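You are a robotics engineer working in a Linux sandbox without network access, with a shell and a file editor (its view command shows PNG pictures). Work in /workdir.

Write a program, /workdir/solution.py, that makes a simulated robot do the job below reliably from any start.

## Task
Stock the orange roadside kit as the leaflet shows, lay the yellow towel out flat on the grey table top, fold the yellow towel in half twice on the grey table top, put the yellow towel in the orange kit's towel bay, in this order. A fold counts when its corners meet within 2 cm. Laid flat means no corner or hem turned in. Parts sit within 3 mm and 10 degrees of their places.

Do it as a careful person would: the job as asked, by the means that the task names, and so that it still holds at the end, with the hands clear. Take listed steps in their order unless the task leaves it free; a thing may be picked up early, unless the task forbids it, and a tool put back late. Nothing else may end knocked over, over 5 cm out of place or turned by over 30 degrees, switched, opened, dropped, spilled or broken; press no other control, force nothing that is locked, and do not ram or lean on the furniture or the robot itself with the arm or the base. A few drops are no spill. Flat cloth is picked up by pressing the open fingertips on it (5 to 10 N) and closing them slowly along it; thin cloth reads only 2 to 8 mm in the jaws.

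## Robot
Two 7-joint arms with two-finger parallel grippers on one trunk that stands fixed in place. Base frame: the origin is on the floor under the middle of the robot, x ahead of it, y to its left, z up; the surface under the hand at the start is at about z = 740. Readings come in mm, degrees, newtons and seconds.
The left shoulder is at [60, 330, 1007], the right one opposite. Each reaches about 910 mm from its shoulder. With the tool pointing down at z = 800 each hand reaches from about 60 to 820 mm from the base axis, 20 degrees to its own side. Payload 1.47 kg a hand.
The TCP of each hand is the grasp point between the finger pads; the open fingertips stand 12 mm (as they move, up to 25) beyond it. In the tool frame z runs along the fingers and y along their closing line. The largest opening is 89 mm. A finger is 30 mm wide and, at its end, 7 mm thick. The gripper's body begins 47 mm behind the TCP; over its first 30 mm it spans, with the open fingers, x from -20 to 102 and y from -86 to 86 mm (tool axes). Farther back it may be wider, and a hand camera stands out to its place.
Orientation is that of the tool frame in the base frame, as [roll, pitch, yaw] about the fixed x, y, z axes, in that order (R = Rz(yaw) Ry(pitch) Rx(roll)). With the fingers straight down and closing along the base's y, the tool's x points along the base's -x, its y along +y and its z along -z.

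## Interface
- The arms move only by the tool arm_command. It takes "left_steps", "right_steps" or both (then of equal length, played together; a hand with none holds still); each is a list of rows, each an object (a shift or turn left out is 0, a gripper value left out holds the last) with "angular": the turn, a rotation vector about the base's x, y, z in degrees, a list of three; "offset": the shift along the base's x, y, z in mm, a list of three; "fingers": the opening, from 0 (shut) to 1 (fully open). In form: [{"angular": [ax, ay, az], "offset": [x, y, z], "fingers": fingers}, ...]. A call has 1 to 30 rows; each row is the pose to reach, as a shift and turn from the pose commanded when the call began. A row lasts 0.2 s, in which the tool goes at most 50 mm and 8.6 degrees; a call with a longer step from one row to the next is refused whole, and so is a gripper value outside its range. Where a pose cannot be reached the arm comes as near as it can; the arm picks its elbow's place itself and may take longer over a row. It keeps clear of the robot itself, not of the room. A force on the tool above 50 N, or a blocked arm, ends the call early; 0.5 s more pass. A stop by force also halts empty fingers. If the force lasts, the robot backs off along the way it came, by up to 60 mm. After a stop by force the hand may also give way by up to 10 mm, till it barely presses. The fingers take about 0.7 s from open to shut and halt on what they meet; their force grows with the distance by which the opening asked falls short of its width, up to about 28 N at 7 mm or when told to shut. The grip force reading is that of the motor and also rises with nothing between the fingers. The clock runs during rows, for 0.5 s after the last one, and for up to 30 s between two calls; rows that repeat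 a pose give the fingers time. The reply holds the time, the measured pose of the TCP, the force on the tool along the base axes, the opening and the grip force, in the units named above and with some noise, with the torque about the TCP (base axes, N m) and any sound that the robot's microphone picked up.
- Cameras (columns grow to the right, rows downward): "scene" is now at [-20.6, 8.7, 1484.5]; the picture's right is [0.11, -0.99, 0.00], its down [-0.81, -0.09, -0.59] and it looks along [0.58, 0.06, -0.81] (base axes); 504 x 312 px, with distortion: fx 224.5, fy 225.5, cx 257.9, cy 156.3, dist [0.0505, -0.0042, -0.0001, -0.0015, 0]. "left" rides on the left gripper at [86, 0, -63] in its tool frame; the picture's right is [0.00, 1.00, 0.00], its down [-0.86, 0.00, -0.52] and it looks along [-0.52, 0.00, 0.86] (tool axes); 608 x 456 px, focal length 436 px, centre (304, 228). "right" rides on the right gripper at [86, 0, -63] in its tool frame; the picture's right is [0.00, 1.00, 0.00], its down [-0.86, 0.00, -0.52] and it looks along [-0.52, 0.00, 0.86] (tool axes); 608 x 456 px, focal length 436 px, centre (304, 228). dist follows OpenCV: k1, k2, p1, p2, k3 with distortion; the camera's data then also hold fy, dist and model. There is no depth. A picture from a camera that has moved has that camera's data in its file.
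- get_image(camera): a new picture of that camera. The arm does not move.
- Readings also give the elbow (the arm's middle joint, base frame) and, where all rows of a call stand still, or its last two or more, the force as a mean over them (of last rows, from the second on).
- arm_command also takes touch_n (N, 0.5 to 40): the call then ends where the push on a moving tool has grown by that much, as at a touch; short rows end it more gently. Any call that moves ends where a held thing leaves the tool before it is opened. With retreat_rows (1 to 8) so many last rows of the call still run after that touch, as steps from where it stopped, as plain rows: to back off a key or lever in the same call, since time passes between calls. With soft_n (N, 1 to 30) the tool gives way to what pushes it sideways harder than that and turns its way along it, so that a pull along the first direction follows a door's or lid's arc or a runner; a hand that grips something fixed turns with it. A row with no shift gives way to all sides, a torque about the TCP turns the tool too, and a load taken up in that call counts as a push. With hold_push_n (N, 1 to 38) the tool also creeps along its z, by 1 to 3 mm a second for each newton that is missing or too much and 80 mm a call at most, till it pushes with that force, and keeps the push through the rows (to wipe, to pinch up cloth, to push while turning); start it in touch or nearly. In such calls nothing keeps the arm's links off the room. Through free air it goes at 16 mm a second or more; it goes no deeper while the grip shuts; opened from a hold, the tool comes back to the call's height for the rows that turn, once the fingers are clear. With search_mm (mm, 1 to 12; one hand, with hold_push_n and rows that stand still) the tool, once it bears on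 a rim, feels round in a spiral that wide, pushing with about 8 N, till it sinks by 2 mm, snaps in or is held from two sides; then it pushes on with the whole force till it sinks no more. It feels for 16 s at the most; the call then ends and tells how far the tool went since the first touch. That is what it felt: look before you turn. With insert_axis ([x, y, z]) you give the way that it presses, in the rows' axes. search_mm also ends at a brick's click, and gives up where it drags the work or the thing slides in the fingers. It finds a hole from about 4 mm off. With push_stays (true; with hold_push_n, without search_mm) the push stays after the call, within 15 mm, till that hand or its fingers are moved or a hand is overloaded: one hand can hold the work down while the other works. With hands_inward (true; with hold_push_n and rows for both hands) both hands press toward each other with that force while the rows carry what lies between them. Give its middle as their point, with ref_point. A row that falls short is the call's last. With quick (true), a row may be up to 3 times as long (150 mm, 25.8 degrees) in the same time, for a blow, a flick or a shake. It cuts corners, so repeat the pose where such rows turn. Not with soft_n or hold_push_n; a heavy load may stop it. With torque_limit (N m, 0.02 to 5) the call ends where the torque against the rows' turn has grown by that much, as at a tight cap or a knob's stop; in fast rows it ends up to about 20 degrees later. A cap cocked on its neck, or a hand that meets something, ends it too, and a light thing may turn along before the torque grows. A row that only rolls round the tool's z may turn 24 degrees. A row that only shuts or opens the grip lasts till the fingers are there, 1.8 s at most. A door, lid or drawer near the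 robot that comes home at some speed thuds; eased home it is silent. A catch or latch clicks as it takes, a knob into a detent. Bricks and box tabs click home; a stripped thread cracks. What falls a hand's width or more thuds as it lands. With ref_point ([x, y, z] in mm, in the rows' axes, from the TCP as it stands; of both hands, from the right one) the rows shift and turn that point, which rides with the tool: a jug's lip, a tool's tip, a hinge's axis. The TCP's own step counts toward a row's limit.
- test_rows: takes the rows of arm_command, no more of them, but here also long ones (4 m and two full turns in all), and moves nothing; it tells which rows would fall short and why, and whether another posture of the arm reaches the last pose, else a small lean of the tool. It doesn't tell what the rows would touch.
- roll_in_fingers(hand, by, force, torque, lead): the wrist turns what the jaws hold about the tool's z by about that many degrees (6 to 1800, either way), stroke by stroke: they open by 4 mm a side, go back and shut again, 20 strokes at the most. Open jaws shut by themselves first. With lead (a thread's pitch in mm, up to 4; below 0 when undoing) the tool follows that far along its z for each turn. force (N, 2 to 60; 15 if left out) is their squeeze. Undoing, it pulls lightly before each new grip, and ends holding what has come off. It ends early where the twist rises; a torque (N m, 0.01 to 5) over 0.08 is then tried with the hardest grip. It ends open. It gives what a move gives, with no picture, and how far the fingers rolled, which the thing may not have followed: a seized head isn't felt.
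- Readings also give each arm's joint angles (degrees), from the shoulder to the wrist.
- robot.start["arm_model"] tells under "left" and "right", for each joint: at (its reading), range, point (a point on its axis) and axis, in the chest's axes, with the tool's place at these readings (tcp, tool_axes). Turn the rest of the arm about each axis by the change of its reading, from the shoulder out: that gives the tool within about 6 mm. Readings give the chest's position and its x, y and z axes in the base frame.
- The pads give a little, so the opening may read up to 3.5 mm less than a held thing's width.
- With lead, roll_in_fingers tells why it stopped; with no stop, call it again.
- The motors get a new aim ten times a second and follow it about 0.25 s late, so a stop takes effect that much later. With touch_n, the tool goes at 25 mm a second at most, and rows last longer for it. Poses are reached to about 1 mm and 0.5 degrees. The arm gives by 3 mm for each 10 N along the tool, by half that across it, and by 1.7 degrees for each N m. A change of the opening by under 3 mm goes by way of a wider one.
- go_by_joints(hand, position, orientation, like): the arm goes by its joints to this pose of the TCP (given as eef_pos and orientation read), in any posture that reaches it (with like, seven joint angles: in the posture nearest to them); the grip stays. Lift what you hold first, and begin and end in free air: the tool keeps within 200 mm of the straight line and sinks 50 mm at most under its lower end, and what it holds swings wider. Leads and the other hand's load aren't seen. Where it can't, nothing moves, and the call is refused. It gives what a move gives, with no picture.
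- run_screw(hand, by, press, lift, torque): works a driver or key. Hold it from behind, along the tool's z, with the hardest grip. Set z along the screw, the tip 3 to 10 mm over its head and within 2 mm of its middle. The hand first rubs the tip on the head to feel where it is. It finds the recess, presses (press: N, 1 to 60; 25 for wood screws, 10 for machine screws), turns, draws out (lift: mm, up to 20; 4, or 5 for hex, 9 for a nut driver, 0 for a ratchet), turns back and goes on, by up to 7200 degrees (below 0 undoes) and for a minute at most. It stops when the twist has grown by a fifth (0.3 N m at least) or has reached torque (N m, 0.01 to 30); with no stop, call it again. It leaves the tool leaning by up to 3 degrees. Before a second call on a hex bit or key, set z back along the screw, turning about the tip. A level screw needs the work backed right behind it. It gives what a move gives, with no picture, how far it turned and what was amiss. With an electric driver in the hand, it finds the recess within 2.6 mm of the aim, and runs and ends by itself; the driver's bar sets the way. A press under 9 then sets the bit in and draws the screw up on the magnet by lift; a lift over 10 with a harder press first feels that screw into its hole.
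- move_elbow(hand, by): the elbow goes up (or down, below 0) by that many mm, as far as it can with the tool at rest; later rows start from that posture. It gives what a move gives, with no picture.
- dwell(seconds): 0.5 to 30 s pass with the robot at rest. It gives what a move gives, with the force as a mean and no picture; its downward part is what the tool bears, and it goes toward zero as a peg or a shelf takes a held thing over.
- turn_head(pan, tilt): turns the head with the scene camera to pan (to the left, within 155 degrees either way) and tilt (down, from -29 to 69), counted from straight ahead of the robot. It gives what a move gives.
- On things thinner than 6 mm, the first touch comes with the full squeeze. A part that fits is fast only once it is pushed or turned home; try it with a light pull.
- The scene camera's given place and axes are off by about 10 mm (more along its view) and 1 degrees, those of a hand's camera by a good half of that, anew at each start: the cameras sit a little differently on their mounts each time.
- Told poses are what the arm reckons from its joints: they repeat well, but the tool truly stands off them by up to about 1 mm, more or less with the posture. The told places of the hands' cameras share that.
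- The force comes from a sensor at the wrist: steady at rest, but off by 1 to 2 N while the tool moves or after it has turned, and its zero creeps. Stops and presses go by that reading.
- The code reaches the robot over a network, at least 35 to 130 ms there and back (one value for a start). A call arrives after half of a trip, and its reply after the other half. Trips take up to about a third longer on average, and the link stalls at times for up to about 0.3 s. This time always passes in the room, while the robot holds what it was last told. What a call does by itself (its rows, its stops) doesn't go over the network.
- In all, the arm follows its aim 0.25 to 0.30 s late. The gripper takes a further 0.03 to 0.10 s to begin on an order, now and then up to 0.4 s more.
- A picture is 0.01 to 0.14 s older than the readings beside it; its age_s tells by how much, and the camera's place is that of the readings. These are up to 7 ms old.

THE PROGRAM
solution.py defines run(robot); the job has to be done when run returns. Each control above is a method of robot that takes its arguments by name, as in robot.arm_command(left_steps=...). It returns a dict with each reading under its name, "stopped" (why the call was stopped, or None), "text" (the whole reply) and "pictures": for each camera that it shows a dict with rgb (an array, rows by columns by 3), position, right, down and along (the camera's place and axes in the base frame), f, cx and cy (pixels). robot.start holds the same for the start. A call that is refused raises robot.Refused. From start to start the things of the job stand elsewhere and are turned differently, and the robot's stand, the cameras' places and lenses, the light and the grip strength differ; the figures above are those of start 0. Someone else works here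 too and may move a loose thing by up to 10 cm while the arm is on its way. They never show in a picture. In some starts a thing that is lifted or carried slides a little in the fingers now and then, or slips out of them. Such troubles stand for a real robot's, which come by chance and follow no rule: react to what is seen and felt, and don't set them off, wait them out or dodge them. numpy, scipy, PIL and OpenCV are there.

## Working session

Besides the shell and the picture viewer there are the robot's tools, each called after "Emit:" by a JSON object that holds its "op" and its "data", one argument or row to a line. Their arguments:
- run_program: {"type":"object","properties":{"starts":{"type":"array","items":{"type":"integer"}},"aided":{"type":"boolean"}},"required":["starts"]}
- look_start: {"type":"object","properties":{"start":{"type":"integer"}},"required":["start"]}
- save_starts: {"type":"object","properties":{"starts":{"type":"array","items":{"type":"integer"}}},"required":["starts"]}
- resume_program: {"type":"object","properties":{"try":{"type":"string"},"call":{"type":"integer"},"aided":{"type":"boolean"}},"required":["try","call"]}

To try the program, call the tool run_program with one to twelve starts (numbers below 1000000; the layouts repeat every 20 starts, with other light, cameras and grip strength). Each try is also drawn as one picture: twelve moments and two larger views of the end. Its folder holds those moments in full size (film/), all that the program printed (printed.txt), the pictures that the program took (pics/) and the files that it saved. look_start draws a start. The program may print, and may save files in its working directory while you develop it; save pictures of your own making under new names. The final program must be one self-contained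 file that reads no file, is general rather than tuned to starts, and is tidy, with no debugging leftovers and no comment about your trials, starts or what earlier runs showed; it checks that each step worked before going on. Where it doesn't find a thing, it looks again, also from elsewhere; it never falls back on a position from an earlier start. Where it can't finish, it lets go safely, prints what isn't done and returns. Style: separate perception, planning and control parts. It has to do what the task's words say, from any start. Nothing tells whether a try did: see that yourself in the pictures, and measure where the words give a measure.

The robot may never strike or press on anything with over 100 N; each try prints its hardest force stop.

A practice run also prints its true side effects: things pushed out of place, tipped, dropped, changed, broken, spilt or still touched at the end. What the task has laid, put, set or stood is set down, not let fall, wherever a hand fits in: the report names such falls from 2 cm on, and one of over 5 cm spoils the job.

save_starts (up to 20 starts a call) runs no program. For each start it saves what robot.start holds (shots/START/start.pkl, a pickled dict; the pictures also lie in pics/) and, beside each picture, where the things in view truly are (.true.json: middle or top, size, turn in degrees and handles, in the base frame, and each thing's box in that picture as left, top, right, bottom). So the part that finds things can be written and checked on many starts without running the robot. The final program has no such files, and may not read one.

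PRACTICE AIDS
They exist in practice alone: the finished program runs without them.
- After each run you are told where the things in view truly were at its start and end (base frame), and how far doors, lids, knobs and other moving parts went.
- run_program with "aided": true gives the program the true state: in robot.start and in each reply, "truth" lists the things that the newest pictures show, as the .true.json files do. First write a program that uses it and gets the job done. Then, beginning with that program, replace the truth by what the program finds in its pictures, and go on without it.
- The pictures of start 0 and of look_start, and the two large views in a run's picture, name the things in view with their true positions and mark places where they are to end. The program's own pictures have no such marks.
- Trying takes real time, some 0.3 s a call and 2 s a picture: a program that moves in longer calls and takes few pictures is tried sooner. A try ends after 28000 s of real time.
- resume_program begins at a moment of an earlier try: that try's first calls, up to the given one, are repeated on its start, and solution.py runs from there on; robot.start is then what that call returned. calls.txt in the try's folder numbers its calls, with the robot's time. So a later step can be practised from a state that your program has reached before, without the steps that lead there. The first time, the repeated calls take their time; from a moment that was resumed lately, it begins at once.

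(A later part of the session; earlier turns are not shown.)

Emit:
{"op": "run_program", "data": {
  "starts": [200,201,203,205,207,208,211,212,213,215,217,218],
  "aided": true
}}

```text
start 200: the program ran to its end; ended at 987 s after 546 calls; force stops 0; side effects: none; picture: runs/059_start200/film.png
truly, at the start (base frame, mm): green grease pot middle [674.0, -282.0, 767.0], turned 30.0 degrees; red tape roll middle [464.0, -198.0, 758.0], turned 11.0 degrees; spare wheel bearing middle [334.0, -290.0, 750.0], turned -173.0 degrees; yellow paste bottle middle [550.0, -302.0, 783.0], turned -95.0 degrees; gold wheel nut middle [775.0, -176.0, 755.0], turned 112.0 degrees; gold wheel nut middle [632.0, -88.0, 755.0], turned 89.0 degrees; gold wheel nut middle [570.0, -98.0, 755.0], turned -173.0 degrees; blue penlight middle [369.0, -116.0, 778.0], turned -95.0 degrees; yellow towel middle [479.0, 120.0, 756.0], its own corners [[511.0, 234.0, 741.0], [587.0, 104.0, 741.0], [525.0, 56.0, 760.0], [407.0, 116.0, 743.0]], 35% lying open; grey table top top [670.0, 95.0, 740.0], turned -90.0 degrees; orange kit's towel bay top [457.0, 405.0, 744.0], turned -90.0 degrees; spares board middle [529.0, -247.0, 744.0], turned -89.0 degrees; orange kit tray middle [522.0, 405.0, 750.0], turned -90.0 degrees; roadside kit leaflet middle [806.0, 91.0, 873.0], turned -90.0 degrees
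truly, at the end (base frame, mm): green grease pot middle [649.0, 471.0, 762.0], turned -91.0 degrees; red tape roll middle [649.0, 405.0, 753.0], turned 70.0 degrees; spare wheel bearing middle [650.0, 340.0, 754.0], turned -127.0 degrees; yellow paste bottle middle [587.0, 487.0, 778.0], turned -90.0 degrees; gold wheel nut middle [588.0, 362.0, 759.0], turned -29.0 degrees; gold wheel nut middle [587.0, 404.0, 759.0], turned -149.0 degrees; gold wheel nut middle [588.0, 445.0, 759.0], turned -89.0 degrees; blue penlight middle [588.0, 321.0, 782.0], turned -34.0 degrees; yellow towel middle [447.0, 397.0, 748.0], its own corners [[373.0, 336.0, 745.0], [378.0, 330.0, 751.0], [373.0, 327.0, 750.0], [377.0, 328.0, 748.0]], 26% lying open; grey table top top [670.0, 95.0, 740.0], turned -90.0 degrees; orange kit's towel bay top [457.0, 405.0, 744.0], turned -90.0 degrees; orange kit tray middle [522.0, 405.0, 750.0], turned -90.0 degrees; spares board middle [529.0, -247.0, 744.0], turned -89.0 degrees

start 201: the program ran to its end; ended at 545 s after 319 calls; force stops 0; side effects: none; picture: runs/059_start201/film.png
truly, at the start (base frame, mm): green grease pot middle [578.0, -351.0, 767.0], turned -106.0 degrees; red tape roll middle [473.0, -478.0, 749.0], turned -105.0 degrees; spare wheel bearing middle [736.0, -181.0, 750.0], turned 29.0 degrees; yellow paste bottle middle [526.0, -158.0, 774.0], turned -83.0 degrees; gold wheel nut middle [679.0, -165.0, 755.0], turned -118.0 degrees; gold wheel nut middle [602.0, -467.0, 755.0], turned 33.0 degrees; gold wheel nut middle [432.0, -64.0, 755.0], turned -69.0 degrees; blue penlight middle [409.0, -297.0, 787.0], turned 34.0 degrees; yellow towel middle [516.0, 7.0, 756.0], its own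 corners [[595.0, 84.0, 741.0], [591.0, -76.0, 741.0], [500.0, -109.0, 741.0], [454.0, 24.0, 741.0]], 36% lying open; grey table top top [720.0, -5.0, 740.0], turned -90.0 degrees; orange kit's towel bay top [507.0, 305.0, 744.0], turned -90.0 degrees; orange kit tray middle [572.0, 305.0, 750.0], turned -90.0 degrees; spares board middle [529.0, -314.0, 744.0], turned -89.0 degrees
truly, at the end (base frame, mm): green grease pot middle [700.0, 371.0, 762.0], turned -89.0 degrees; red tape roll middle [700.0, 305.0, 753.0], turned -23.0 degrees; spare wheel bearing middle [736.0, -181.0, 750.0], turned 29.0 degrees; yellow paste bottle middle [526.0, -158.0, 774.0], turned -83.0 degrees; gold wheel nut middle [679.0, -165.0, 755.0], turned -118.0 degrees; gold wheel nut middle [602.0, -467.0, 755.0], turned 33.0 degrees; blue penlight middle [409.0, -297.0, 787.0], turned 34.0 degrees; yellow towel middle [516.0, 7.0, 756.0], its own corners [[595.0, 84.0, 741.0], [591.0, -76.0, 741.0], [500.0, -109.0, 741.0], [454.0, 24.0, 741.0]], 36% lying open; grey table top top [720.0, -5.0, 740.0], turned -90.0 degrees; orange kit's towel bay top [507.0, 305.0, 744.0], turned -90.0 degrees; spares board middle [529.0, -314.0, 744.0], turned -89.0 degrees; orange kit tray middle [572.0, 305.0, 750.0], turned -90.0 degrees

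start 203: the program ran to its end; ended at 1073 s after 608 calls; force stops 0; side effects: none; picture: runs/059_start203/film.png
truly, at the start (base frame, mm): green grease pot middle [360.0, -131.0, 767.0], turned -153.0 degrees; red tape roll middle [735.0, -154.0, 749.0], turned 143.0 degrees; spare wheel bearing middle [548.0, -105.0, 755.0], turned -11.0 degrees; yellow paste bottle middle [380.0, -61.0, 774.0], turned -9.0 degrees; gold wheel nut middle [333.0, -30.0, 755.0], turned 85.0 degrees; gold wheel nut middle [669.0, -311.0, 755.0], turned -129.0 degrees; gold wheel nut middle [354.0, -320.0, 750.0], turned 3.0 degrees; blue penlight middle [458.0, -239.0, 787.0], turned 173.0 degrees; yellow towel middle [480.0, 109.0, 756.0], its own corners [[562.0, 193.0, 741.0], [574.0, 42.0, 741.0], [484.0, 6.0, 750.0], [382.0, 142.0, 741.0]], 37% lying open; grey table top top [620.0, 95.0, 740.0], turned -90.0 degrees; orange kit's towel bay top [407.0, 405.0, 744.0], turned -90.0 degrees; spares board middle [460.0, -205.0, 744.0], turned -90.0 degrees; orange kit tray middle [472.0, 405.0, 750.0], turned -90.0 degrees
truly, at the end (base frame, mm): green grease pot middle [599.0, 471.0, 762.0], turned -90.0 degrees; red tape roll middle [600.0, 404.0, 753.0], turned -155.0 degrees; spare wheel bearing middle [600.0, 338.0, 754.0], turned -39.0 degrees; yellow paste bottle middle [538.0, 486.0, 778.0], turned -90.0 degrees; gold wheel nut middle [539.0, 445.0, 759.0], turned 150.0 degrees; gold wheel nut middle [538.0, 404.0, 759.0], turned 30.0 degrees; gold wheel nut middle [539.0, 362.0, 759.0], turned -90.0 degrees; blue penlight middle [538.0, 322.0, 782.0], turned -127.0 degrees; yellow towel middle [397.0, 399.0, 748.0], its own corners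 [[328.0, 333.0, 752.0], [327.0, 328.0, 748.0], [326.0, 328.0, 747.0], [328.0, 334.0, 745.0]], 27% lying open; grey table top top [620.0, 95.0, 740.0], turned -90.0 degrees; orange kit's towel bay top [407.0, 405.0, 744.0], turned -90.0 degrees; orange kit tray middle [472.0, 405.0, 750.0], turned -90.0 degrees; spares board middle [460.0, -205.0, 744.0], turned -90.0 degrees

start 205: the program ran to its end; ended at 1451 s after 875 calls; force stops 0; side effects: none; picture: runs/059_start205/film.png
truly, at the start (base frame, mm): green grease pot middle [397.0, -115.0, 767.0], turned 21.0 degrees; red tape roll middle [497.0, -63.0, 757.0], turned -146.0 degrees; spare wheel bearing middle [264.0, 55.0, 750.0], turned 27.0 degrees; yellow paste bottle middle [618.0, 74.0, 774.0], turned 30.0 degrees; gold wheel nut middle [597.0, -225.0, 750.0], turned -100.0 degrees; gold wheel nut middle [584.0, -294.0, 755.0], turned -58.0 degrees; gold wheel nut middle [305.0, -207.0, 764.0], turned -139.0 degrees; blue penlight middle [349.0, -17.0, 778.0], turned -103.0 degrees; yellow towel middle [359.0, 169.0, 755.0], its own corners [[401.0, 273.0, 741.0], [469.0, 135.0, 741.0], [397.0, 80.0, 741.0], [286.0, 141.0, 741.0]], 38% lying open; grey table top top [570.0, 145.0, 740.0], turned -90.0 degrees; orange kit's towel bay top [357.0, 455.0, 744.0], turned -90.0 degrees; spares board middle [410.0, -155.0, 744.0], turned -90.0 degrees; orange kit tray middle [422.0, 455.0, 750.0], turned -90.0 degrees; roadside kit leaflet middle [785.0, 76.0, 873.0], turned -83.0 degrees
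truly, at the end (base frame, mm): green grease pot middle [551.0, 521.0, 762.0], turned -90.0 degrees; red tape roll middle [550.0, 455.0, 753.0], turned -135.0 degrees; spare wheel bearing middle [550.0, 390.0, 754.0], turned 161.0 degrees; yellow paste bottle middle [489.0, 537.0, 778.0], turned -93.0 degrees; gold wheel nut middle [488.0, 412.0, 759.0], turned 150.0 degrees; gold wheel nut middle [488.0, 453.0, 759.0], turned 90.0 degrees; gold wheel nut middle [487.0, 495.0, 759.0], turned -31.0 degrees; blue penlight middle [488.0, 372.0, 782.0], turned -58.0 degrees; yellow towel middle [391.0, 75.0, 751.0], its own corners [[416.0, 209.0, 748.0], [338.0, -16.0, 741.0], [255.0, -22.0, 741.0], [414.0, 212.0, 741.0]], 39% lying open; grey table top top [570.0, 145.0, 740.0], turned -90.0 degrees; orange kit's towel bay top [357.0, 455.0, 744.0], turned -90.0 degrees; spares board middle [410.0, -155.0, 744.0], turned -90.0 degrees; roadside kit leaflet middle [785.0, 76.0, 873.0], turned -83.0 degrees; orange kit tray middle [422.0, 455.0, 750.0], turned -90.0 degrees

start 207: the program ran to its end; ended at 1451 s after 854 calls; force stops 0; side effects: none; picture: runs/059_start207/film.png
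truly, at the start (base frame, mm): green grease pot middle [681.0, -303.0, 758.0], turned 155.0 degrees; red tape roll middle [255.0, -162.0, 755.0], turned -179.0 degrees; spare wheel bearing middle [270.0, -37.0, 750.0], turned 64.0 degrees; yellow paste bottle middle [397.0, -273.0, 783.0], turned -135.0 degrees; gold wheel nut middle [348.0, -263.0, 764.0], turned 139.0 degrees; gold wheel nut middle [302.0, -368.0, 755.0], turned -156.0 degrees; gold wheel nut middle [410.0, -125.0, 755.0], turned 91.0 degrees; blue penlight middle [227.0, -268.0, 778.0], turned -131.0 degrees; yellow towel middle [427.0, 68.0, 755.0], its own corners [[470.0, 178.0, 741.0], [535.0, 40.0, 741.0], [467.0, -21.0, 741.0], [351.0, 42.0, 741.0]], 36% lying open; grey table top top [570.0, 45.0, 740.0], turned -90.0 degrees; orange kit's towel bay top [357.0, 355.0, 744.0], turned -90.0 degrees; spares board middle [410.0, -255.0, 744.0], turned -90.0 degrees; orange kit tray middle [422.0, 355.0, 750.0], turned -90.0 degrees; roadside kit leaflet middle [738.0, -7.0, 873.0], turned -110.0 degrees
truly, at the end (base frame, mm): green grease pot middle [550.0, 420.0, 762.0], turned -89.0 degrees; red tape roll middle [550.0, 355.0, 753.0], turned -124.0 degrees; spare wheel bearing middle [550.0, 288.0, 754.0], turned 124.0 degrees; yellow paste bottle middle [488.0, 437.0, 778.0], turned -91.0 degrees; gold wheel nut middle [489.0, 395.0, 759.0], turned -150.0 degrees; gold wheel nut middle [487.0, 313.0, 759.0], turned -90.0 degrees; gold wheel nut middle [487.0, 354.0, 759.0], turned -150.0 degrees; blue penlight middle [487.0, 273.0, 782.0], turned -71.0 degrees; yellow towel middle [374.0, 39.0, 742.0], its own corners [[304.0, -110.0, 744.0], [307.0, -108.0, 743.0], [306.0, 188.0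, 741.0], [313.0, 175.0, 759.0]], 51% lying open; grey table top top [570.0, 45.0, 740.0], turned -90.0 degrees; orange kit's towel bay top [357.0, 355.0, 744.0], turned -90.0 degrees; roadside kit leaflet middle [738.0, -7.0, 873.0], turned -110.0 degrees; spares board middle [410.0, -255.0, 744.0], turned -90.0 degrees; orange kit tray middle [422.0, 355.0, 750.0], turned -90.0 degrees

start 208: the program ran to its end; ended at 1087 s after 626 calls; force stops 0; side effects: none; picture: runs/059_start208/film.png
truly, at the start (base frame, mm): green grease pot middle [339.0, -279.0, 767.0], turned 130.0 degrees; red tape roll middle [535.0, -138.0, 758.0], turned -79.0 degrees; spare wheel bearing middle [321.0, 10.0, 750.0], turned 149.0 degrees; yellow paste bottle middle [405.0, -321.0, 774.0], turned -164.0 degrees; gold wheel nut middle [520.0, -320.0, 750.0], turned -10.0 degrees; gold wheel nut middle [340.0, -352.0, 755.0], turned 171.0 degrees; gold wheel nut middle [630.0, -75.0, 755.0], turned -84.0 degrees; blue penlight middle [766.0, -190.0, 778.0], turned 150.0 degrees; yellow towel middle [541.0, 106.0, 755.0], its own corners [[571.0, 213.0, 741.0], [652.0, 84.0, 741.0], [589.0, 23.0, 741.0], [483.0, 90.0, 741.0]], 36% lying open; grey table top top [620.0, 95.0, 740.0], turned -90.0 degrees; orange kit's towel bay top [407.0, 405.0, 744.0], turned -90.0 degrees; spares board middle [460.0, -205.0, 744.0], turned -90.0 degrees; orange kit tray middle [472.0, 405.0, 750.0], turned -90.0 degrees; roadside kit leaflet middle [799.0, 148.0, 873.0], turned -104.0 degrees
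truly, at the end (base frame, mm): green grease pot middle [599.0, 472.0, 762.0], turned -92.0 degrees; red tape roll middle [601.0, 405.0, 753.0], turned -20.0 degrees; spare wheel bearing middle [600.0, 339.0, 754.0], turned -166.0 degrees; yellow paste bottle middle [537.0, 487.0, 778.0], turned -96.0 degrees; gold wheel nut middle [538.0, 365.0, 759.0], turned -89.0 degrees; gold wheel nut middle [539.0, 445.0, 759.0], turned -29.0 degrees; gold wheel nut middle [539.0, 404.0, 759.0], turned 31.0 degrees; blue penlight middle [539.0, 322.0, 782.0], turned -137.0 degrees; yellow towel middle [401.0, 397.0, 748.0], its own corners [[331.0, 326.0, 747.0], [333.0, 329.0, 745.0], [333.0, 327.0, 749.0], [333.0, 324.0, 747.0]], 27% lying open; grey table top top [620.0, 95.0, 740.0], turned -90.0 degrees; orange kit's towel bay top [407.0, 405.0, 744.0], turned -90.0 degrees; orange kit tray middle [472.0, 405.0, 750.0], turned -90.0 degrees; spares board middle [460.0, -205.0, 744.0], turned -90.0 degrees

start 211: the program ran to its end; ended at 1452 s after 927 calls; force stops 0; side effects: none; picture: runs/059_start211/film.png
truly, at the start (base frame, mm): green grease pot middle [728.0, -222.0, 758.0], turned -143.0 degrees; red tape roll middle [525.0, -259.0, 758.0], turned 175.0 degrees; spare wheel bearing middle [372.0, -404.0, 750.0], turned -124.0 degrees; yellow paste bottle middle [527.0, -357.0, 752.0], turned -175.0 degrees; gold wheel nut middle [577.0, -397.0, 755.0], turned -158.0 degrees; gold wheel nut middle [566.0, -156.0, 764.0], turned 19.0 degrees; gold wheel nut middle [526.0, -174.0, 764.0], turned 87.0 degrees; blue penlight middle [444.0, -119.0, 778.0], turned 112.0 degrees; yellow towel middle [589.0, -6.0, 754.0], its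 own corners [[638.0, 92.0, 741.0], [696.0, -49.0, 741.0], [629.0, -96.0, 749.0], [512.0, -25.0, 741.0]], 39% lying open; grey table top top [670.0, 45.0, 740.0], turned -90.0 degrees; orange kit's towel bay top [457.0, 355.0, 744.0], turned -90.0 degrees; spares board middle [531.0, -237.0, 744.0], turned -85.0 degrees; orange kit tray middle [522.0, 355.0, 750.0], turned -90.0 degrees
truly, at the end (base frame, mm): green grease pot middle [651.0, 422.0, 762.0], turned -91.0 degrees; red tape roll middle [650.0, 355.0, 753.0], turned -124.0 degrees; spare wheel bearing middle [650.0, 289.0, 754.0], turned -26.0 degrees; yellow paste bottle middle [588.0, 438.0, 778.0], turned -90.0 degrees; gold wheel nut middle [570.0, 319.0, 765.0], turned -75.0 degrees; gold wheel nut middle [589.0, 354.0, 759.0], turned 75.0 degrees; gold wheel nut middle [588.0, 396.0, 759.0], turned 150.0 degrees; blue penlight middle [589.0, 272.0, 782.0], turned 152.0 degrees; yellow towel middle [573.0, -27.0, 754.0], its own corners [[406.0, -9.0, 741.0], [580.0, -62.0, 765.0], [618.0, -114.0, 741.0], [570.0, -77.0, 758.0]], 32% lying open; grey table top top [670.0, 45.0, 740.0], turned -90.0 degrees; orange kit's towel bay top [457.0, 355.0, 744.0], turned -90.0 degrees; spares board middle [531.0, -237.0, 744.0], turned -85.0 degrees; orange kit tray middle [522.0, 355.0, 750.0], turned -90.0 degrees

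start 212: the program ran to its end; ended at 1347 s after 790 calls; force stops 0; side effects: none; picture: runs/059_start212/film.png
truly, at the start (base frame, mm): green grease pot middle [751.0, -209.0, 758.0], turned -3.0 degrees; red tape roll middle [413.0, -391.0, 757.0], turned -178.0 degrees; spare wheel bearing middle [321.0, -131.0, 750.0], turned -147.0 degrees; yellow paste bottle middle [486.0, -438.0, 774.0], turned 33.0 degrees; gold wheel nut middle [567.0, -169.0, 755.0], turned 152.0 degrees; gold wheel nut middle [646.0, -406.0, 755.0], turned 134.0 degrees; gold wheel nut middle [266.0, -248.0, 750.0], turned 92.0 degrees; blue penlight middle [344.0, -327.0, 787.0], turned -12.0 degrees; yellow towel middle [474.0, 57.0, 756.0], its own corners [[542.0, 142.0, 741.0], [553.0, -10.0, 741.0], [453.0, -64.0, 741.0], [408.0, 129.0, 741.0]], 34% lying open; grey table top top [620.0, -5.0, 740.0], turned -90.0 degrees; orange kit's towel bay top [407.0, 305.0, 744.0], turned -90.0 degrees; spares board middle [452.0, -303.0, 744.0], turned -91.0 degrees; orange kit tray middle [472.0, 305.0, 750.0], turned -90.0 degrees
truly, at the end (base frame, mm): green grease pot middle [600.0, 372.0, 762.0], turned -91.0 degrees; red tape roll middle [601.0, 306.0, 753.0], turned -45.0 degrees; spare wheel bearing middle [600.0, 240.0, 754.0], turned -85.0 degrees; yellow paste bottle middle [538.0, 387.0, 778.0], turned -90.0 degrees; gold wheel nut middle [538.0, 306.0, 759.0], turned 90.0 degrees; gold wheel nut middle [538.0, 346.0, 759.0], turned -150.0 degrees; gold wheel nut middle [538.0, 263.0, 759.0], turned -89.0 degrees; blue penlight middle [539.0, 222.0, 782.0], turned 66.0 degrees; yellow towel middle [399.0, 299.0, 748.0], its own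 corners [[331.0, 229.0, 746.0], [328.0, 227.0, 748.0], [331.0, 232.0, 752.0], [331.0, 232.0, 745.0]], 28% lying open; grey table top top [620.0, -5.0, 740.0], turned -90.0 degrees; orange kit's towel bay top [407.0, 305.0, 744.0], turned -90.0 degrees; spares board middle [452.0, -303.0, 744.0], turned -91.0 degrees; orange kit tray middle [472.0, 305.0, 750.0], turned -90.0 degrees

start 213: the program ran to its end; ended at 1157 s after 651 calls; force stops 0; side effects: none; picture: runs/059_start213/film.png
truly, at the start (base frame, mm): green grease pot middle [636.0, -362.0, 758.0], turned -41.0 degrees; red tape roll middle [482.0, -519.0, 749.0], turned 171.0 degrees; spare wheel bearing middle [704.0, -338.0, 750.0], turned -8.0 degrees; yellow paste bottle middle [498.0, -236.0, 752.0], turned -180.0 degrees; gold wheel nut middle [383.0, -208.0, 755.0], turned -157.0 degrees; gold wheel nut middle [337.0, -235.0, 755.0], turned -163.0 degrees; gold wheel nut middle [430.0, -438.0, 764.0], turned 125.0 degrees; blue penlight middle [661.0, -255.0, 778.0], turned -72.0 degrees; yellow towel middle [463.0, -32.0, 754.0], its own corners [[517.0, 64.0, 741.0], [557.0, -86.0, 741.0], [487.0, -149.0, 741.0], [379.0, -27.0, 741.0]], 38% lying open; grey table top top [620.0, -55.0, 740.0], turned -90.0 degrees; orange kit's towel bay top [407.0, 255.0, 744.0], turned -90.0 degrees; orange kit tray middle [472.0, 255.0, 750.0], turned -90.0 degrees; spares board middle [460.0, -355.0, 744.0], turned -90.0 degrees; roadside kit leaflet middle [845.0, 40.0, 873.0], turned -92.0 degrees
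truly, at the end (base frame, mm): green grease pot middle [600.0, 321.0, 762.0], turned -90.0 degrees; red tape roll middle [600.0, 254.0, 753.0], turned -77.0 degrees; spare wheel bearing middle [601.0, 189.0, 754.0], turned 89.0 degrees; yellow paste bottle middle [539.0, 336.0, 778.0], turned -88.0 degrees; gold wheel nut middle [538.0, 253.0, 759.0], turned -151.0 degrees; gold wheel nut middle [538.0, 213.0, 759.0], turned 150.0 degrees; gold wheel nut middle [539.0, 295.0, 759.0], turned -150.0 degrees; blue penlight middle [538.0, 171.0, 782.0], turned -6.0 degrees; yellow towel middle [397.0, 248.0, 748.0], its own corners [[325.0, 181.0, 751.0], [346.0, 194.0, 748.0], [329.0, 177.0, 747.0], [330.0, 181.0, 745.0]], 27% lying open; grey table top top [620.0, -55.0, 740.0], turned -90.0 degrees; orange kit's towel bay top [407.0, 255.0, 744.0], turned -90.0 degrees; spares board middle [460.0, -355.0, 744.0], turned -90.0 degrees; orange kit tray middle [472.0, 255.0, 750.0], turned -90.0 degrees

start 215: the program ran to its end; ended at 1450 s after 823 calls; force stops 0; side effects: rk towel is still touched; picture: runs/059_start215/film.png
truly, at the start (base frame, mm): green grease pot middle [728.0, -286.0, 758.0], turned 99.0 degrees; red tape roll middle [436.0, -338.0, 758.0], turned 113.0 degrees; spare wheel bearing middle [600.0, -206.0, 750.0], turned -63.0 degrees; yellow paste bottle middle [256.0, -499.0, 774.0], turned -3.0 degrees; gold wheel nut middle [327.0, -320.0, 764.0], turned 64.0 degrees; gold wheel nut middle [317.0, -477.0, 755.0], turned 76.0 degrees; gold wheel nut middle [218.0, -292.0, 750.0], turned 104.0 degrees; blue penlight middle [432.0, -247.0, 787.0], turned -47.0 degrees; yellow towel middle [436.0,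 -56.0, 754.0], its own corners [[478.0, 51.0, 741.0], [542.0, -93.0, 741.0], [471.0, -147.0, 741.0], [361.0, -81.0, 741.0]], 37% lying open; grey table top top [570.0, -55.0, 740.0], turned -90.0 degrees; orange kit's towel bay top [357.0, 255.0, 744.0], turned -90.0 degrees; spares board middle [396.0, -319.0, 744.0], turned -97.0 degrees; orange kit tray middle [422.0, 255.0, 750.0], turned -90.0 degrees; roadside kit leaflet middle [762.0, -8.0, 873.0], turned -93.0 degrees
truly, at the end (base frame, mm): red tape roll middle [551.0, 255.0, 753.0], turned -144.0 degrees; spare wheel bearing middle [550.0, 189.0, 754.0], turned 8.0 degrees; gold wheel nut middle [489.0, 254.0, 759.0], turned 150.0 degrees; gold wheel nut middle [489.0, 213.0, 759.0], turned 149.0 degrees; blue penlight middle [487.0, 172.0, 782.0], turned -2.0 degrees; yellow towel middle [326.0, -68.0, 744.0], its own corners [[258.0, -130.0, 741.0], [260.0, -139.0, 744.0], [261.0, -143.0, 742.0], [266.0, -141.0, 741.0]], 28% lying open; grey table top top [570.0, -55.0, 740.0], turned -90.0 degrees; orange kit's towel bay top [357.0, 255.0, 744.0], turned -90.0 degrees; orange kit tray middle [422.0, 255.0, 750.0], turned -90.0 degrees; spares board middle [397.0, -319.0, 744.0], turned -97.0 degrees; roadside kit leaflet middle [762.0, -8.0, 873.0], turned -93.0 degrees

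start 217: the program ran to its end; ended at 1451 s after 853 calls; force stops 0; side effects: none; picture: runs/059_start217/film.png
truly, at the start (base frame, mm): green grease pot middle [568.0, -66.0, 758.0], turned 71.0 degrees; red tape roll middle [868.0, -187.0, 749.0], turned 154.0 degrees; spare wheel bearing middle [478.0, -172.0, 759.0], turned 49.0 degrees; yellow paste bottle middle [800.0, -249.0, 774.0], turned -114.0 degrees; gold wheel nut middle [463.0, -230.0, 764.0], turned -109.0 degrees; gold wheel nut middle [651.0, -250.0, 764.0], turned -145.0 degrees; gold wheel nut middle [594.0, -370.0, 755.0], turned -96.0 degrees; blue penlight middle [545.0, -134.0, 787.0], turned -56.0 degrees; yellow towel middle [520.0, 123.0, 756.0], its own corners [[569.0, 224.0, 741.0], [622.0, 82.0, 741.0], [543.0, -1.0, 745.0], [475.0, 117.0, 741.0]], 37% lying open; grey table top top [720.0, 95.0, 740.0], turned -90.0 degrees; orange kit's towel bay top [507.0, 405.0, 744.0], turned -90.0 degrees; spares board middle [560.0, -205.0, 744.0], turned -90.0 degrees; orange kit tray middle [572.0, 405.0, 750.0], turned -90.0 degrees
truly, at the end (base frame, mm): green grease pot middle [699.0, 470.0, 762.0], turned -91.0 degrees; red tape roll middle [451.0, 189.0, 749.0], turned 143.0 degrees; spare wheel bearing middle [700.0, 339.0, 754.0], turned -180.0 degrees; gold wheel nut middle [463.0, -230.0, 764.0], turned -109.0 degrees; gold wheel nut middle [651.0, -250.0, 764.0], turned -145.0 degrees; blue penlight middle [545.0, -134.0, 787.0], turned -56.0 degrees; yellow towel middle [582.0, 111.0, 756.0], its own corners [[681.0, 172.0, 757.0], [603.0, 165.0, 741.0], [423.0, 115.0, 754.0], [565.0, 159.0, 741.0]], 29% lying open; grey table top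 top [720.0, 95.0, 740.0], turned -90.0 degrees; orange kit's towel bay top [507.0, 405.0, 744.0], turned -90.0 degrees; orange kit tray middle [572.0, 405.0, 750.0], turned -90.0 degrees; spares board middle [560.0, -205.0, 744.0], turned -90.0 degrees

start 218: the program ran to its end; ended at 1453 s after 839 calls; force stops 0; side effects: rk towel is still touched; picture: runs/059_start218/film.png
truly, at the start (base frame, mm): green grease pot middle [408.0, -102.0, 763.0], turned 2.0 degrees; red tape roll middle [271.0, -23.0, 749.0], turned -107.0 degrees; spare wheel bearing middle [704.0, -180.0, 750.0], turned 50.0 degrees; yellow paste bottle middle [478.0, -357.0, 774.0], turned 47.0 degrees; gold wheel nut middle [553.0, -259.0, 764.0], turned -60.0 degrees; gold wheel nut middle [423.0, -253.0, 764.0], turned -66.0 degrees; gold wheel nut middle [529.0, -57.0, 755.0], turned -156.0 degrees; blue penlight middle [358.0, -404.0, 778.0], turned 85.0 degrees; yellow towel middle [456.0, 123.0, 755.0], its own corners [[540.0, 189.0, 741.0], [539.0, 41.0, 741.0], [416.0, 9.0, 741.0], [394.0, 132.0, 741.0]], 37% lying open; grey table top top [570.0, 95.0, 740.0], turned -90.0 degrees; orange kit's towel bay top [357.0, 405.0, 744.0], turned -90.0 degrees; orange kit tray middle [422.0, 405.0, 750.0], turned -90.0 degrees; spares board middle [410.0, -205.0, 744.0], turned -90.0 degrees; roadside kit leaflet middle [746.0, 155.0, 873.0], turned -91.0 degrees
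truly, at the end (base frame, mm): green grease pot middle [551.0, 471.0, 762.0], turned -88.0 degrees; red tape roll middle [550.0, 405.0, 753.0], turned -35.0 degrees; spare wheel bearing middle [551.0, 339.0, 754.0], turned 139.0 degrees; yellow paste bottle middle [489.0, 487.0, 778.0], turned -90.0 degrees; gold wheel nut middle [488.0, 445.0, 759.0], turned 89.0 degrees; gold wheel nut middle [488.0, 404.0, 759.0], turned 91.0 degrees; gold wheel nut middle [488.0, 364.0, 759.0], turned -30.0 degrees; blue penlight middle [487.0, 322.0, 782.0], turned -171.0 degrees; yellow towel middle [323.0, 111.0, 1072.0], its own corners [[308.0, 100.0, 1136.0], [268.0, 70.0, 956.0], [293.0, 72.0, 1165.0], [306.0, 67.0, 971.0]], 13% lying open; grey table top top [570.0, 95.0, 740.0], turned -90.0 degrees; orange kit's towel bay top [357.0, 405.0, 744.0], turned -90.0 degrees; orange kit tray middle [422.0, 405.0, 750.0], turned -90.0 degrees
```

```bash
cd /workdir; for s in runs/059_start*; do python3 dev/pl.py ${s#runs/}; done
```

```text
start200 survey#0@0 R:bea~#43 L:bea#60 L:rol#82 R:pot~#103 L:pot#123 L:nut#153 L:nut#182 R:nut~#208 L:nut#228 R:bot~#251 L:bot#268 L:pen#293 survey#306@607 spread#340@635 draw_out:right#343 relay:True#368 relay:False#397 fold:1#426@787 fold:2#446@824 BAD#472 <#513 ed as far as the arm can': 'row 1 (row 1: the arm would meet the other arm; short by 9.0 mm and 0.0 degrees)'}> stow#525@958 [#546 The job is done.] END 987s real 2092
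start201 survey#0@0 R:rol~#43 L:rol#60 R:pot~#84 L:pot#102 [#126 the bearing is no longer where it was seen.] survey#129@250 [#168 the bearing is no longer where it was seen.] survey#171@311 [#221 the bearing is no longer where it was seen.] survey#224@398 [#268 the bearing is no longer where it was seen.] survey#271@467 [#316 the bearing is no longer where it was seen.] [#319 Not done: stock the kit, lay the towel out flat, fold the towel twice, put the towel in its bay.] END 545s real 973
start203 survey#0@0 R:bea~#43 [#51 the bearing is no longer where it was seen.] survey#53@88 R:rol~#96 R:rol~#119 R:rol~#142 L:rol#160 [#166 the fingers met something beside the tape roll.] survey#168@289 L:bea#207 L:rol#226 L:pot#245 L:nut#278 R:nut~#302 L:nut#320 L:bot#339 L:pen#359 R:nut~#380 L:nut#399 survey#415@752 spread#449@778 draw_out:right#452 relay:True#476 relay:False#505 fold:1#531@925 fold:2#553@967 stow#587@1036 [#608 The job is done.] END 1073s real 2095
start205 survey#0@0 L:bea#47 R:rol~#79 L:rol#99 L:pot#118 L:nut#142 R:nut~#166 L:nut#184 L:bot#202 L:pen#222 R:nut~#242 L:nut#263 survey#279@528 spread#317@564 draw_out:right#321 relay:True#348 relay:False#377 fold:1#405@723 fold:2#426@765 <#452  the arm can': 'row 18 (row 18: joint 1 at its end (1 is at the shoulder); short by 26.0 mm and 0.0 degrees)'}> [#452 a move ended early: left hand out of reach, approached as far as the arm can.] survey#461@825 spread#493@849 trail#496 draw_out:left#521 relay:True#545 <#557  stopped in row 2 (right hand): the held thing left the tool; the commanded pose is now the measured one > BAD#557 draw_out:right#569 draw_out:right#597 relay:True#623 draw_out:left#650 relay:True#676 draw_out:right#708 relay:True#732 draw_out:right#758 relay:True#783 [#809 the towel does not lie flat.] survey#811@1371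 spread#845@1400 draw_out:right#848 relay:True#873 [#875 TIMEUP] END 1450s real 3524
start207 survey#0@0 L:bea#49 [#57 the bearing is no longer where it was seen.] survey#60@102 L:bea#106 R:rol~#127 L:rol#154 R:pot~#178 L:pot#197 L:nut#216 L:nut#241 R:nut~#262 L:nut#279 R:bot~#303 L:bot#324 L:pen#360 survey#376@699 spread#412@727 draw_out:right#415 relay:True#440 relay:False#470 fold:1#498@866 fold:2#520@905 BAD#533 [#588 the corners of a fold do not meet.] survey#590@1018 spread#622@1040 trail#625 trail#656 draw_out:left#685 relay:True#708 draw_out:left#743 relay:True#771 relay:False#799 fold:1#829@1400 fold:2#849@1438 [#854 TIMEUP] END 1451s real 2926
start208 survey#0@0 L:bea#46 L:rol#80 R:pot~#108 <#114  stopped in row 16 (right hand): the held thing left the tool; the commanded pose is now the measured one > [#116 the grease pot has slipped out of the fingers.] survey#118@202 R:pot~#157 L:pot#176 R:nut~#196 L:nut#213 L:nut#231 R:bot~#252 L:bot#272 R:pen~#293 L:pen#315 R:nut~#340 L:nut#362 survey#384@685 spread#422@720 draw_out:right#425 draw_out:left#450 draw_out:right#477 relay:True#500 relay:False#527 fold:1#555@950 fold:2#573@985 stow#605@1049 [#626 The job is done.] END 1087s real 2231
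start211 survey#0@0 R:bea~#43 L:bea#64 R:rol~#88 L:rol#105 R:pot~#125 L:pot#148 [#190 the grease pot does not go into its hole.] survey#192@335 L:pot#231 L:nut#250 <#256  stopped in row 7 (left hand): the held thing left the tool; the commanded pose is now the measured one > [#258 the wheel nut has slipped out of the fingers.] survey#260@432 L:nut#307 R:nut~#328 L:nut#346 <#352  stopped in row 23 (left hand): the held thing left the tool; the commanded pose is now the measured one > [#354 the wheel nut has slipped out of the fingers.] survey#356@593 L:pen#401 R:bot~#423 L:bot#443 survey#462@784 move_aside#509@855 trail#511 [#534 no wheel nut is in sight and within reach.] survey#536@906 R:nut~#582 <#591  stopped in row 8 (right hand): the held thing left the tool; the commanded pose is now the measured one > [#593 the wheel nut has slipped out of the fingers.] survey#596@995 R:nut~#635 L:nut#653 <#659  stopped in row 11 (left hand): the held thing left the tool; the commanded pose is now the measured one > [#661 the wheel nut has slipped out of the fingers.] survey#663@1091 L:nut#717 survey#738@1202 move_aside#779@1245 trail#784 [#809 no wheel nut is in sight and within reach.] survey#811@1304 move_aside#850@1343 trail#856 [#880 no wheel nut is in sight and within reach.] survey#882@1403 move_aside#921@1441 trail#926 [#927 TIMEUP] END 1452s real 2384
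start212 survey#0@0 L:bea#46 <#54  stopped in row 5 (left hand): the held thing left the tool; the commanded pose is now the measured one > [#56 a move ended early: stopped in row 5 (left hand): the held thing left the tool; the commanded pose is now the measured one.] survey#58@108 R:rol~#102 L:rol#119 R:pot~#140 L:pot#157 R:nut~#184 L:nut#204 R:nut~#225 L:nut#245 R:bot~#272 L:bot#290 R:pen~#311 [#321 the penlight could not be carried to its place.] survey#323@593 R:pen~#368 L:pen#388 R:nut~#408 R:nut~#423 <#429  stopped in row 13 (right hand): the held thing left the tool; the commanded pose is now the measured one > [#431 the wheel nut has slipped out of the fingers.] survey#433@773 R:nut~#472 R:nut~#487 L:nut#505 survey#517@911 spread#551@936 draw_out:right#554 relay:True#579 draw_out:left#605 relay:True#627 relay:False#654 relay:False#681 fold:1#708@1213 fold:2#727@1248 stow#767@1308 [#790 The job is done.] END 1347s real 2535
start213 survey#0@0 R:bea~#43 L:bea#62 R:rol~#90 L:rol#109 R:pot~#129 L:pot#147 R:nut~#167 L:nut#186 L:nut#207 L:nut#240 R:pen~#264 L:pen#282 R:bot~#303 L:bot#322 survey#339@639 spread#373@666 draw_out:right#376 relay:True#402 relay:False#432 wipe:right#459 wipe:right#479 relay#497 relay:False#527 wipe:right#555 fold:1#571@1024 fold:2#591@1061 stow#627@1122 [#651 The job is done.] END 1158s real 2273
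start215 survey#0@0 R:bea~#43 L:bea#63 R:rol~#83 L:rol#102 R:pot~#122 L:pot#146 R:nut~#166 L:nut#184 R:nut~#204 L:nut#225 L:pen#243 R:nut~#263 R:nut~#278 L:nut#297 survey#309@603 move_aside#343@632 trail#346 [#370 no paste bottle is in sight and within reach.] survey#372@695 R:bot~#412 L:bot#431 survey#444@806 spread#478@833 draw_out:right#483 trail#510 relay:True#536 draw_out:right#568 draw_out:left#594 relay:True#621 draw_out:right#649 relay:True#674 relay:False#699 relay:False#728 fold:1#756@1329 fold:2#774@1362 <#806 ed as far as the arm can': 'row 1 (row 1: the arm would meet the other arm; short by 8.0 mm and 0.0 degrees)'}> stow#818@1440 [#823 TIMEUP] END 1450s real 3206
start217 survey#0@0 move_aside#41@63 trail#46 [#71 no bearing is in sight and within reach.] survey#73@125 move_aside#111@170 trail#118 [#144 no bearing is in sight and within reach.] survey#146@241 L:pot#185 [#209 the bearing is no longer where it was seen.] survey#212@346 L:bea#251 survey#273@441 [#308 a part does not sit in its hole.] survey#310@487 move_aside#358@557 trail#362 [#383 no bearing is in sight and within reach.] survey#385@611 L:bea~#424 L:bea#442 R:rol~#460 R:rol~#479 R:rol~#497 R:rol~#515 R:rol~#533 R:rol~#551 survey#563@952 R:rol~#604 R:rol~#622 [#630 the tape roll is no longer where it was seen.] survey#632@1067 R:rol~#675 R:rol~#693 R:rol~#711 R:rol~#729 R:rol~#747 R:rol~#765 move_aside#777@1333 trail#781 [#805 no tape roll is in sight and within reach.] survey#807@1388 R:rol~#846 [#853 TIMEUP] END 1452s real 2514
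start218 survey#0@0 L:rol#46 R:pot~#68 L:pot#88 [#117 the bearing is no longer where it was seen.] survey#119@225 R:bea~#163 L:bea#183 R:nut~#207 L:nut#225 L:nut#244 L:nut#266 R:bot~#290 L:bot#307 R:pen~#331 L:pen#351 survey#364@686 spread#398@712 draw_out:right#401 relay:True#427 draw_out:right#455 relay:True#479 draw_out:left#507 draw_out:right#529 draw_out:left#556 draw_out:left#581 relay:True#606 relay:False#634 relay:False#663 fold:1#692@1231 fold:2#714@1273 <#738 s the arm can': 'row 15 (row 15: joint 1 at its end (1 is at the shoulder); short by 9.0 mm and 0.0 degrees)'}> [#738 a move ended early: left hand out of reach, approached as far as the arm can.] survey#747@1329 spread#779@1352 draw_out:right#782 draw_out:left#809 BAD#822 <#824  stopped in row 4 (left hand): the held thing left the tool; the commanded pose is now the measured one > trail#827 [#839 TIMEUP] END 1453s real 3079
```

```bash
cd /workdir
grep -E "survey @|   S |inspect|THERE|PRINT|MOVE" runs/059_start201/log.txt | cut -c1-230 | head -70
```

```text
< survey @ 36 tray [571.9 304.1] 0.4 board [ 529.9 -315.4] 0.7 leaf [834.8  16.2] -9.6 SHEET c[506.   -5.1] yaw 16.1 size[205.1 148.9] share 0.349 over 21.5 gaps[14.6 23.3  4.3 15.6] whole True EMPTY 8
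   S paste bottle [ 526.7 -159.1  772.1] t0 h0 s0.58 spinNone
   S penlight [ 409.4 -297.7  788. ] t0 h0 s0.62 spinNone
   S grease pot [ 578.3 -353.1  767.5] t0 h0 s0.70 spinNone
   S tape roll [ 472.8 -479.   749.9] t0 h0 s0.73 spinNone
   S wheel nut [ 602.6 -468.1  756.2] t0 h0 s0.57 spinNone
   S wheel nut [ 680.3 -165.8  755.8] t8 h-129 s0.64 spinNone
   S bearing [356.1  23.6 758.3] t72 h-177 s0.60 spinNone
> inspect:right
< inspect:right @ 43 tape roll [ 473.2 -479.4  749.5] t0 h0 s0.72 spinNone TRUE e[ 0.2 -1.4  0.5] t0 y-105.0
MOVE right tape roll [ 473.2 -479.4  770.7] y-15 l0 r5 -> [ 431.9 -176.8  770.7] y22 l0 r0 
THERE True tape roll 1 0.0 0.76 [-0.4  0.1 -0.5]  TRUE e[ 0.2 -1.4  0.5] t0 y-105.0
> inspect:left
< inspect:left @ 60 tape roll [ 430.7 -176.1  749.5] t0 h0 s0.68 spinNone TRUE e[-0.3  0.9  0.5] t0 y-68.0
MOVE left tape roll [ 430.7 -176.1  770.7] y-45 l0 r9 -> [699.9 304.9 778.7] y0 l0 r2 FINAL
THERE True tape roll 1 0.0 0.75 [-0.4  0.1  0.1]  TRUE e[-0.3  0.9  0.5] t0 y-68.0
> inspect:right
< inspect:right @ 84 grease pot [ 578.4 -352.7  767.5] t0 h0 s0.69 spin162.0 TRUE e[ 0.4 -1.7  0.5] t0 y-106.0
MOVE right grease pot [ 578.4 -352.7  789.9] y0 l0 r3 -> [ 431.9 -176.8  780.9] y22 l0 r0 
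THERE True grease pot 1 0.0 0.71 [-0.8 -0.2 -1.4]  TRUE e[ 0.4 -1.7  0.5] t0 y-106.0
> inspect:left
< inspect:left @ 102 grease pot [ 431.3 -176.7  758.5] t0 h0 s0.66 spin186.0 TRUE e[ 0.3  0.3 -0.5] t0 y-83.0
MOVE left grease pot [ 431.3 -176.7  780.9] y-60 l0 r-6 -> [699.5 370.9 784.9] y-66 l0 r-69 FINAL
THERE True grease pot 1 0.0 0.69 [-0.5  1.2 -0.5]  TRUE e[ 0.3  0.3 -0.5] t0 y-83.0
> inspect:right
< inspect:right TROUBLE the bearing is no longer where it was seen
PRINT Setback: the bearing is no longer where it was seen.
< survey @ 161 tray [571.7 304.1] 0.4 board [ 530.  -315.3] 0.6 leaf [834.8  16.4] -9.7 SHEET c[503.6  -8.3] yaw 13.2 size[207.  145.2] share 0.342 over 21.9 gaps[ 7.6 20.6  6.4 18. ] whole True EMPTY 6
   S paste bottle [ 526.9 -159.2  773. ] t0 h0 s0.59 spinNone
   S penlight [ 409.7 -297.5  788.4] t0 h0 s0.61 spinNone
   S wheel nut [ 602.6 -468.1  756.9] t8 h125 s0.64 spinNone
   S wheel nut [ 680.6 -165.5  755.5] t12 h-128 s0.66 spinNone
   S bearing [356.5  80.8 762.3] t74 h180 s0.62 spinNone
> inspect:right
< inspect:right TROUBLE the bearing is no longer where it was seen
PRINT Setback: the bearing is no longer where it was seen.
< survey @ 211 tray [571.8 303.9] 0.3 board [ 530.1 -315.5] 0.7 leaf [834.2  16.7] -9.6 SHEET c[506.6  -4.2] yaw 17.0 size[204.9 148.8] share 0.351 over 21.5 gaps[15.3 24.   4.1 15. ] whole True EMPTY 6
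   S paste bottle [ 526.9 -159.3  772.8] t0 h0 s0.60 spinNone
   S penlight [ 410.  -297.5  789.6] t0 h0 s0.63 spinNone
   S wheel nut [ 602.8 -468.   756.2] t0 h0 s0.56 spinNone
   S wheel nut [ 680.2 -165.9  756.1] t7 h-140 s0.61 spinNone
   S bearing [357.9   8.6 761.1] t71 h-178 s0.59 spinNone
> inspect:right
< inspect:right TROUBLE the bearing is no longer where it was seen
PRINT Setback: the bearing is no longer where it was seen.
< survey @ 258 tray [571.6 304.2] 0.4 board [ 529.9 -315.6] 0.7 leaf [834.9  16.2] -9.6 SHEET c[504.4  -7.8] yaw 14.0 size[207.1 146.1] share 0.344 over 22.2 gaps[10.1 21.5  5.4 17.7] whole True EMPTY 6
   S paste bottle [ 526.9 -159.4  773.2] t0 h0 s0.58 spinNone
   S penlight [ 409.8 -297.6  788.2] t0 h0 s0.62 spinNone
   S wheel nut [ 602.6 -468.3  756.5] t6 h127 s0.61 spinNone
   S wheel nut [ 680.8 -165.9  754.5] t10 h-170 s0.64 spinNone
   S bearing [357.7 -61.4 763.8] t76 h-179 s0.60 spinNone
> inspect:right
< inspect:right TROUBLE the bearing is no longer where it was seen
PRINT Setback: the bearing is no longer where it was seen.
< survey @ 309 tray [571.7 304. ] 0.3 board [ 530.1 -315.5] 0.7 leaf [834.7  16.1] -9.6 SHEET c[506.3  -4.9] yaw 15.9 size[205.2 148.7] share 0.349 over 22.1 gaps[14.2 23.5  4.9 15.1] whole True EMPTY 6
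   S paste bottle [ 526.8 -159.2  772.8] t0 h0 s0.59 spinNone
   S penlight [ 409.5 -297.5  788.4] t0 h0 s0.62 spinNone
   S wheel nut [ 602.8 -468.4  755.6] t0 h0 s0.57 spinNone
   S wheel nut [ 680.5 -165.8  755.6] t9 h-128 s0.64 spinNone
   S bearing [357.4 -69.8 757.3] t72 h180 s0.59 spinNone
> inspect:right
< inspect:right TROUBLE the bearing is no longer where it was seen
PRINT Setback: the bearing is no longer where it was seen.
PRINT Not done: stock the kit, lay the towel out flat, fold the towel twice, put the towel in its bay.
```

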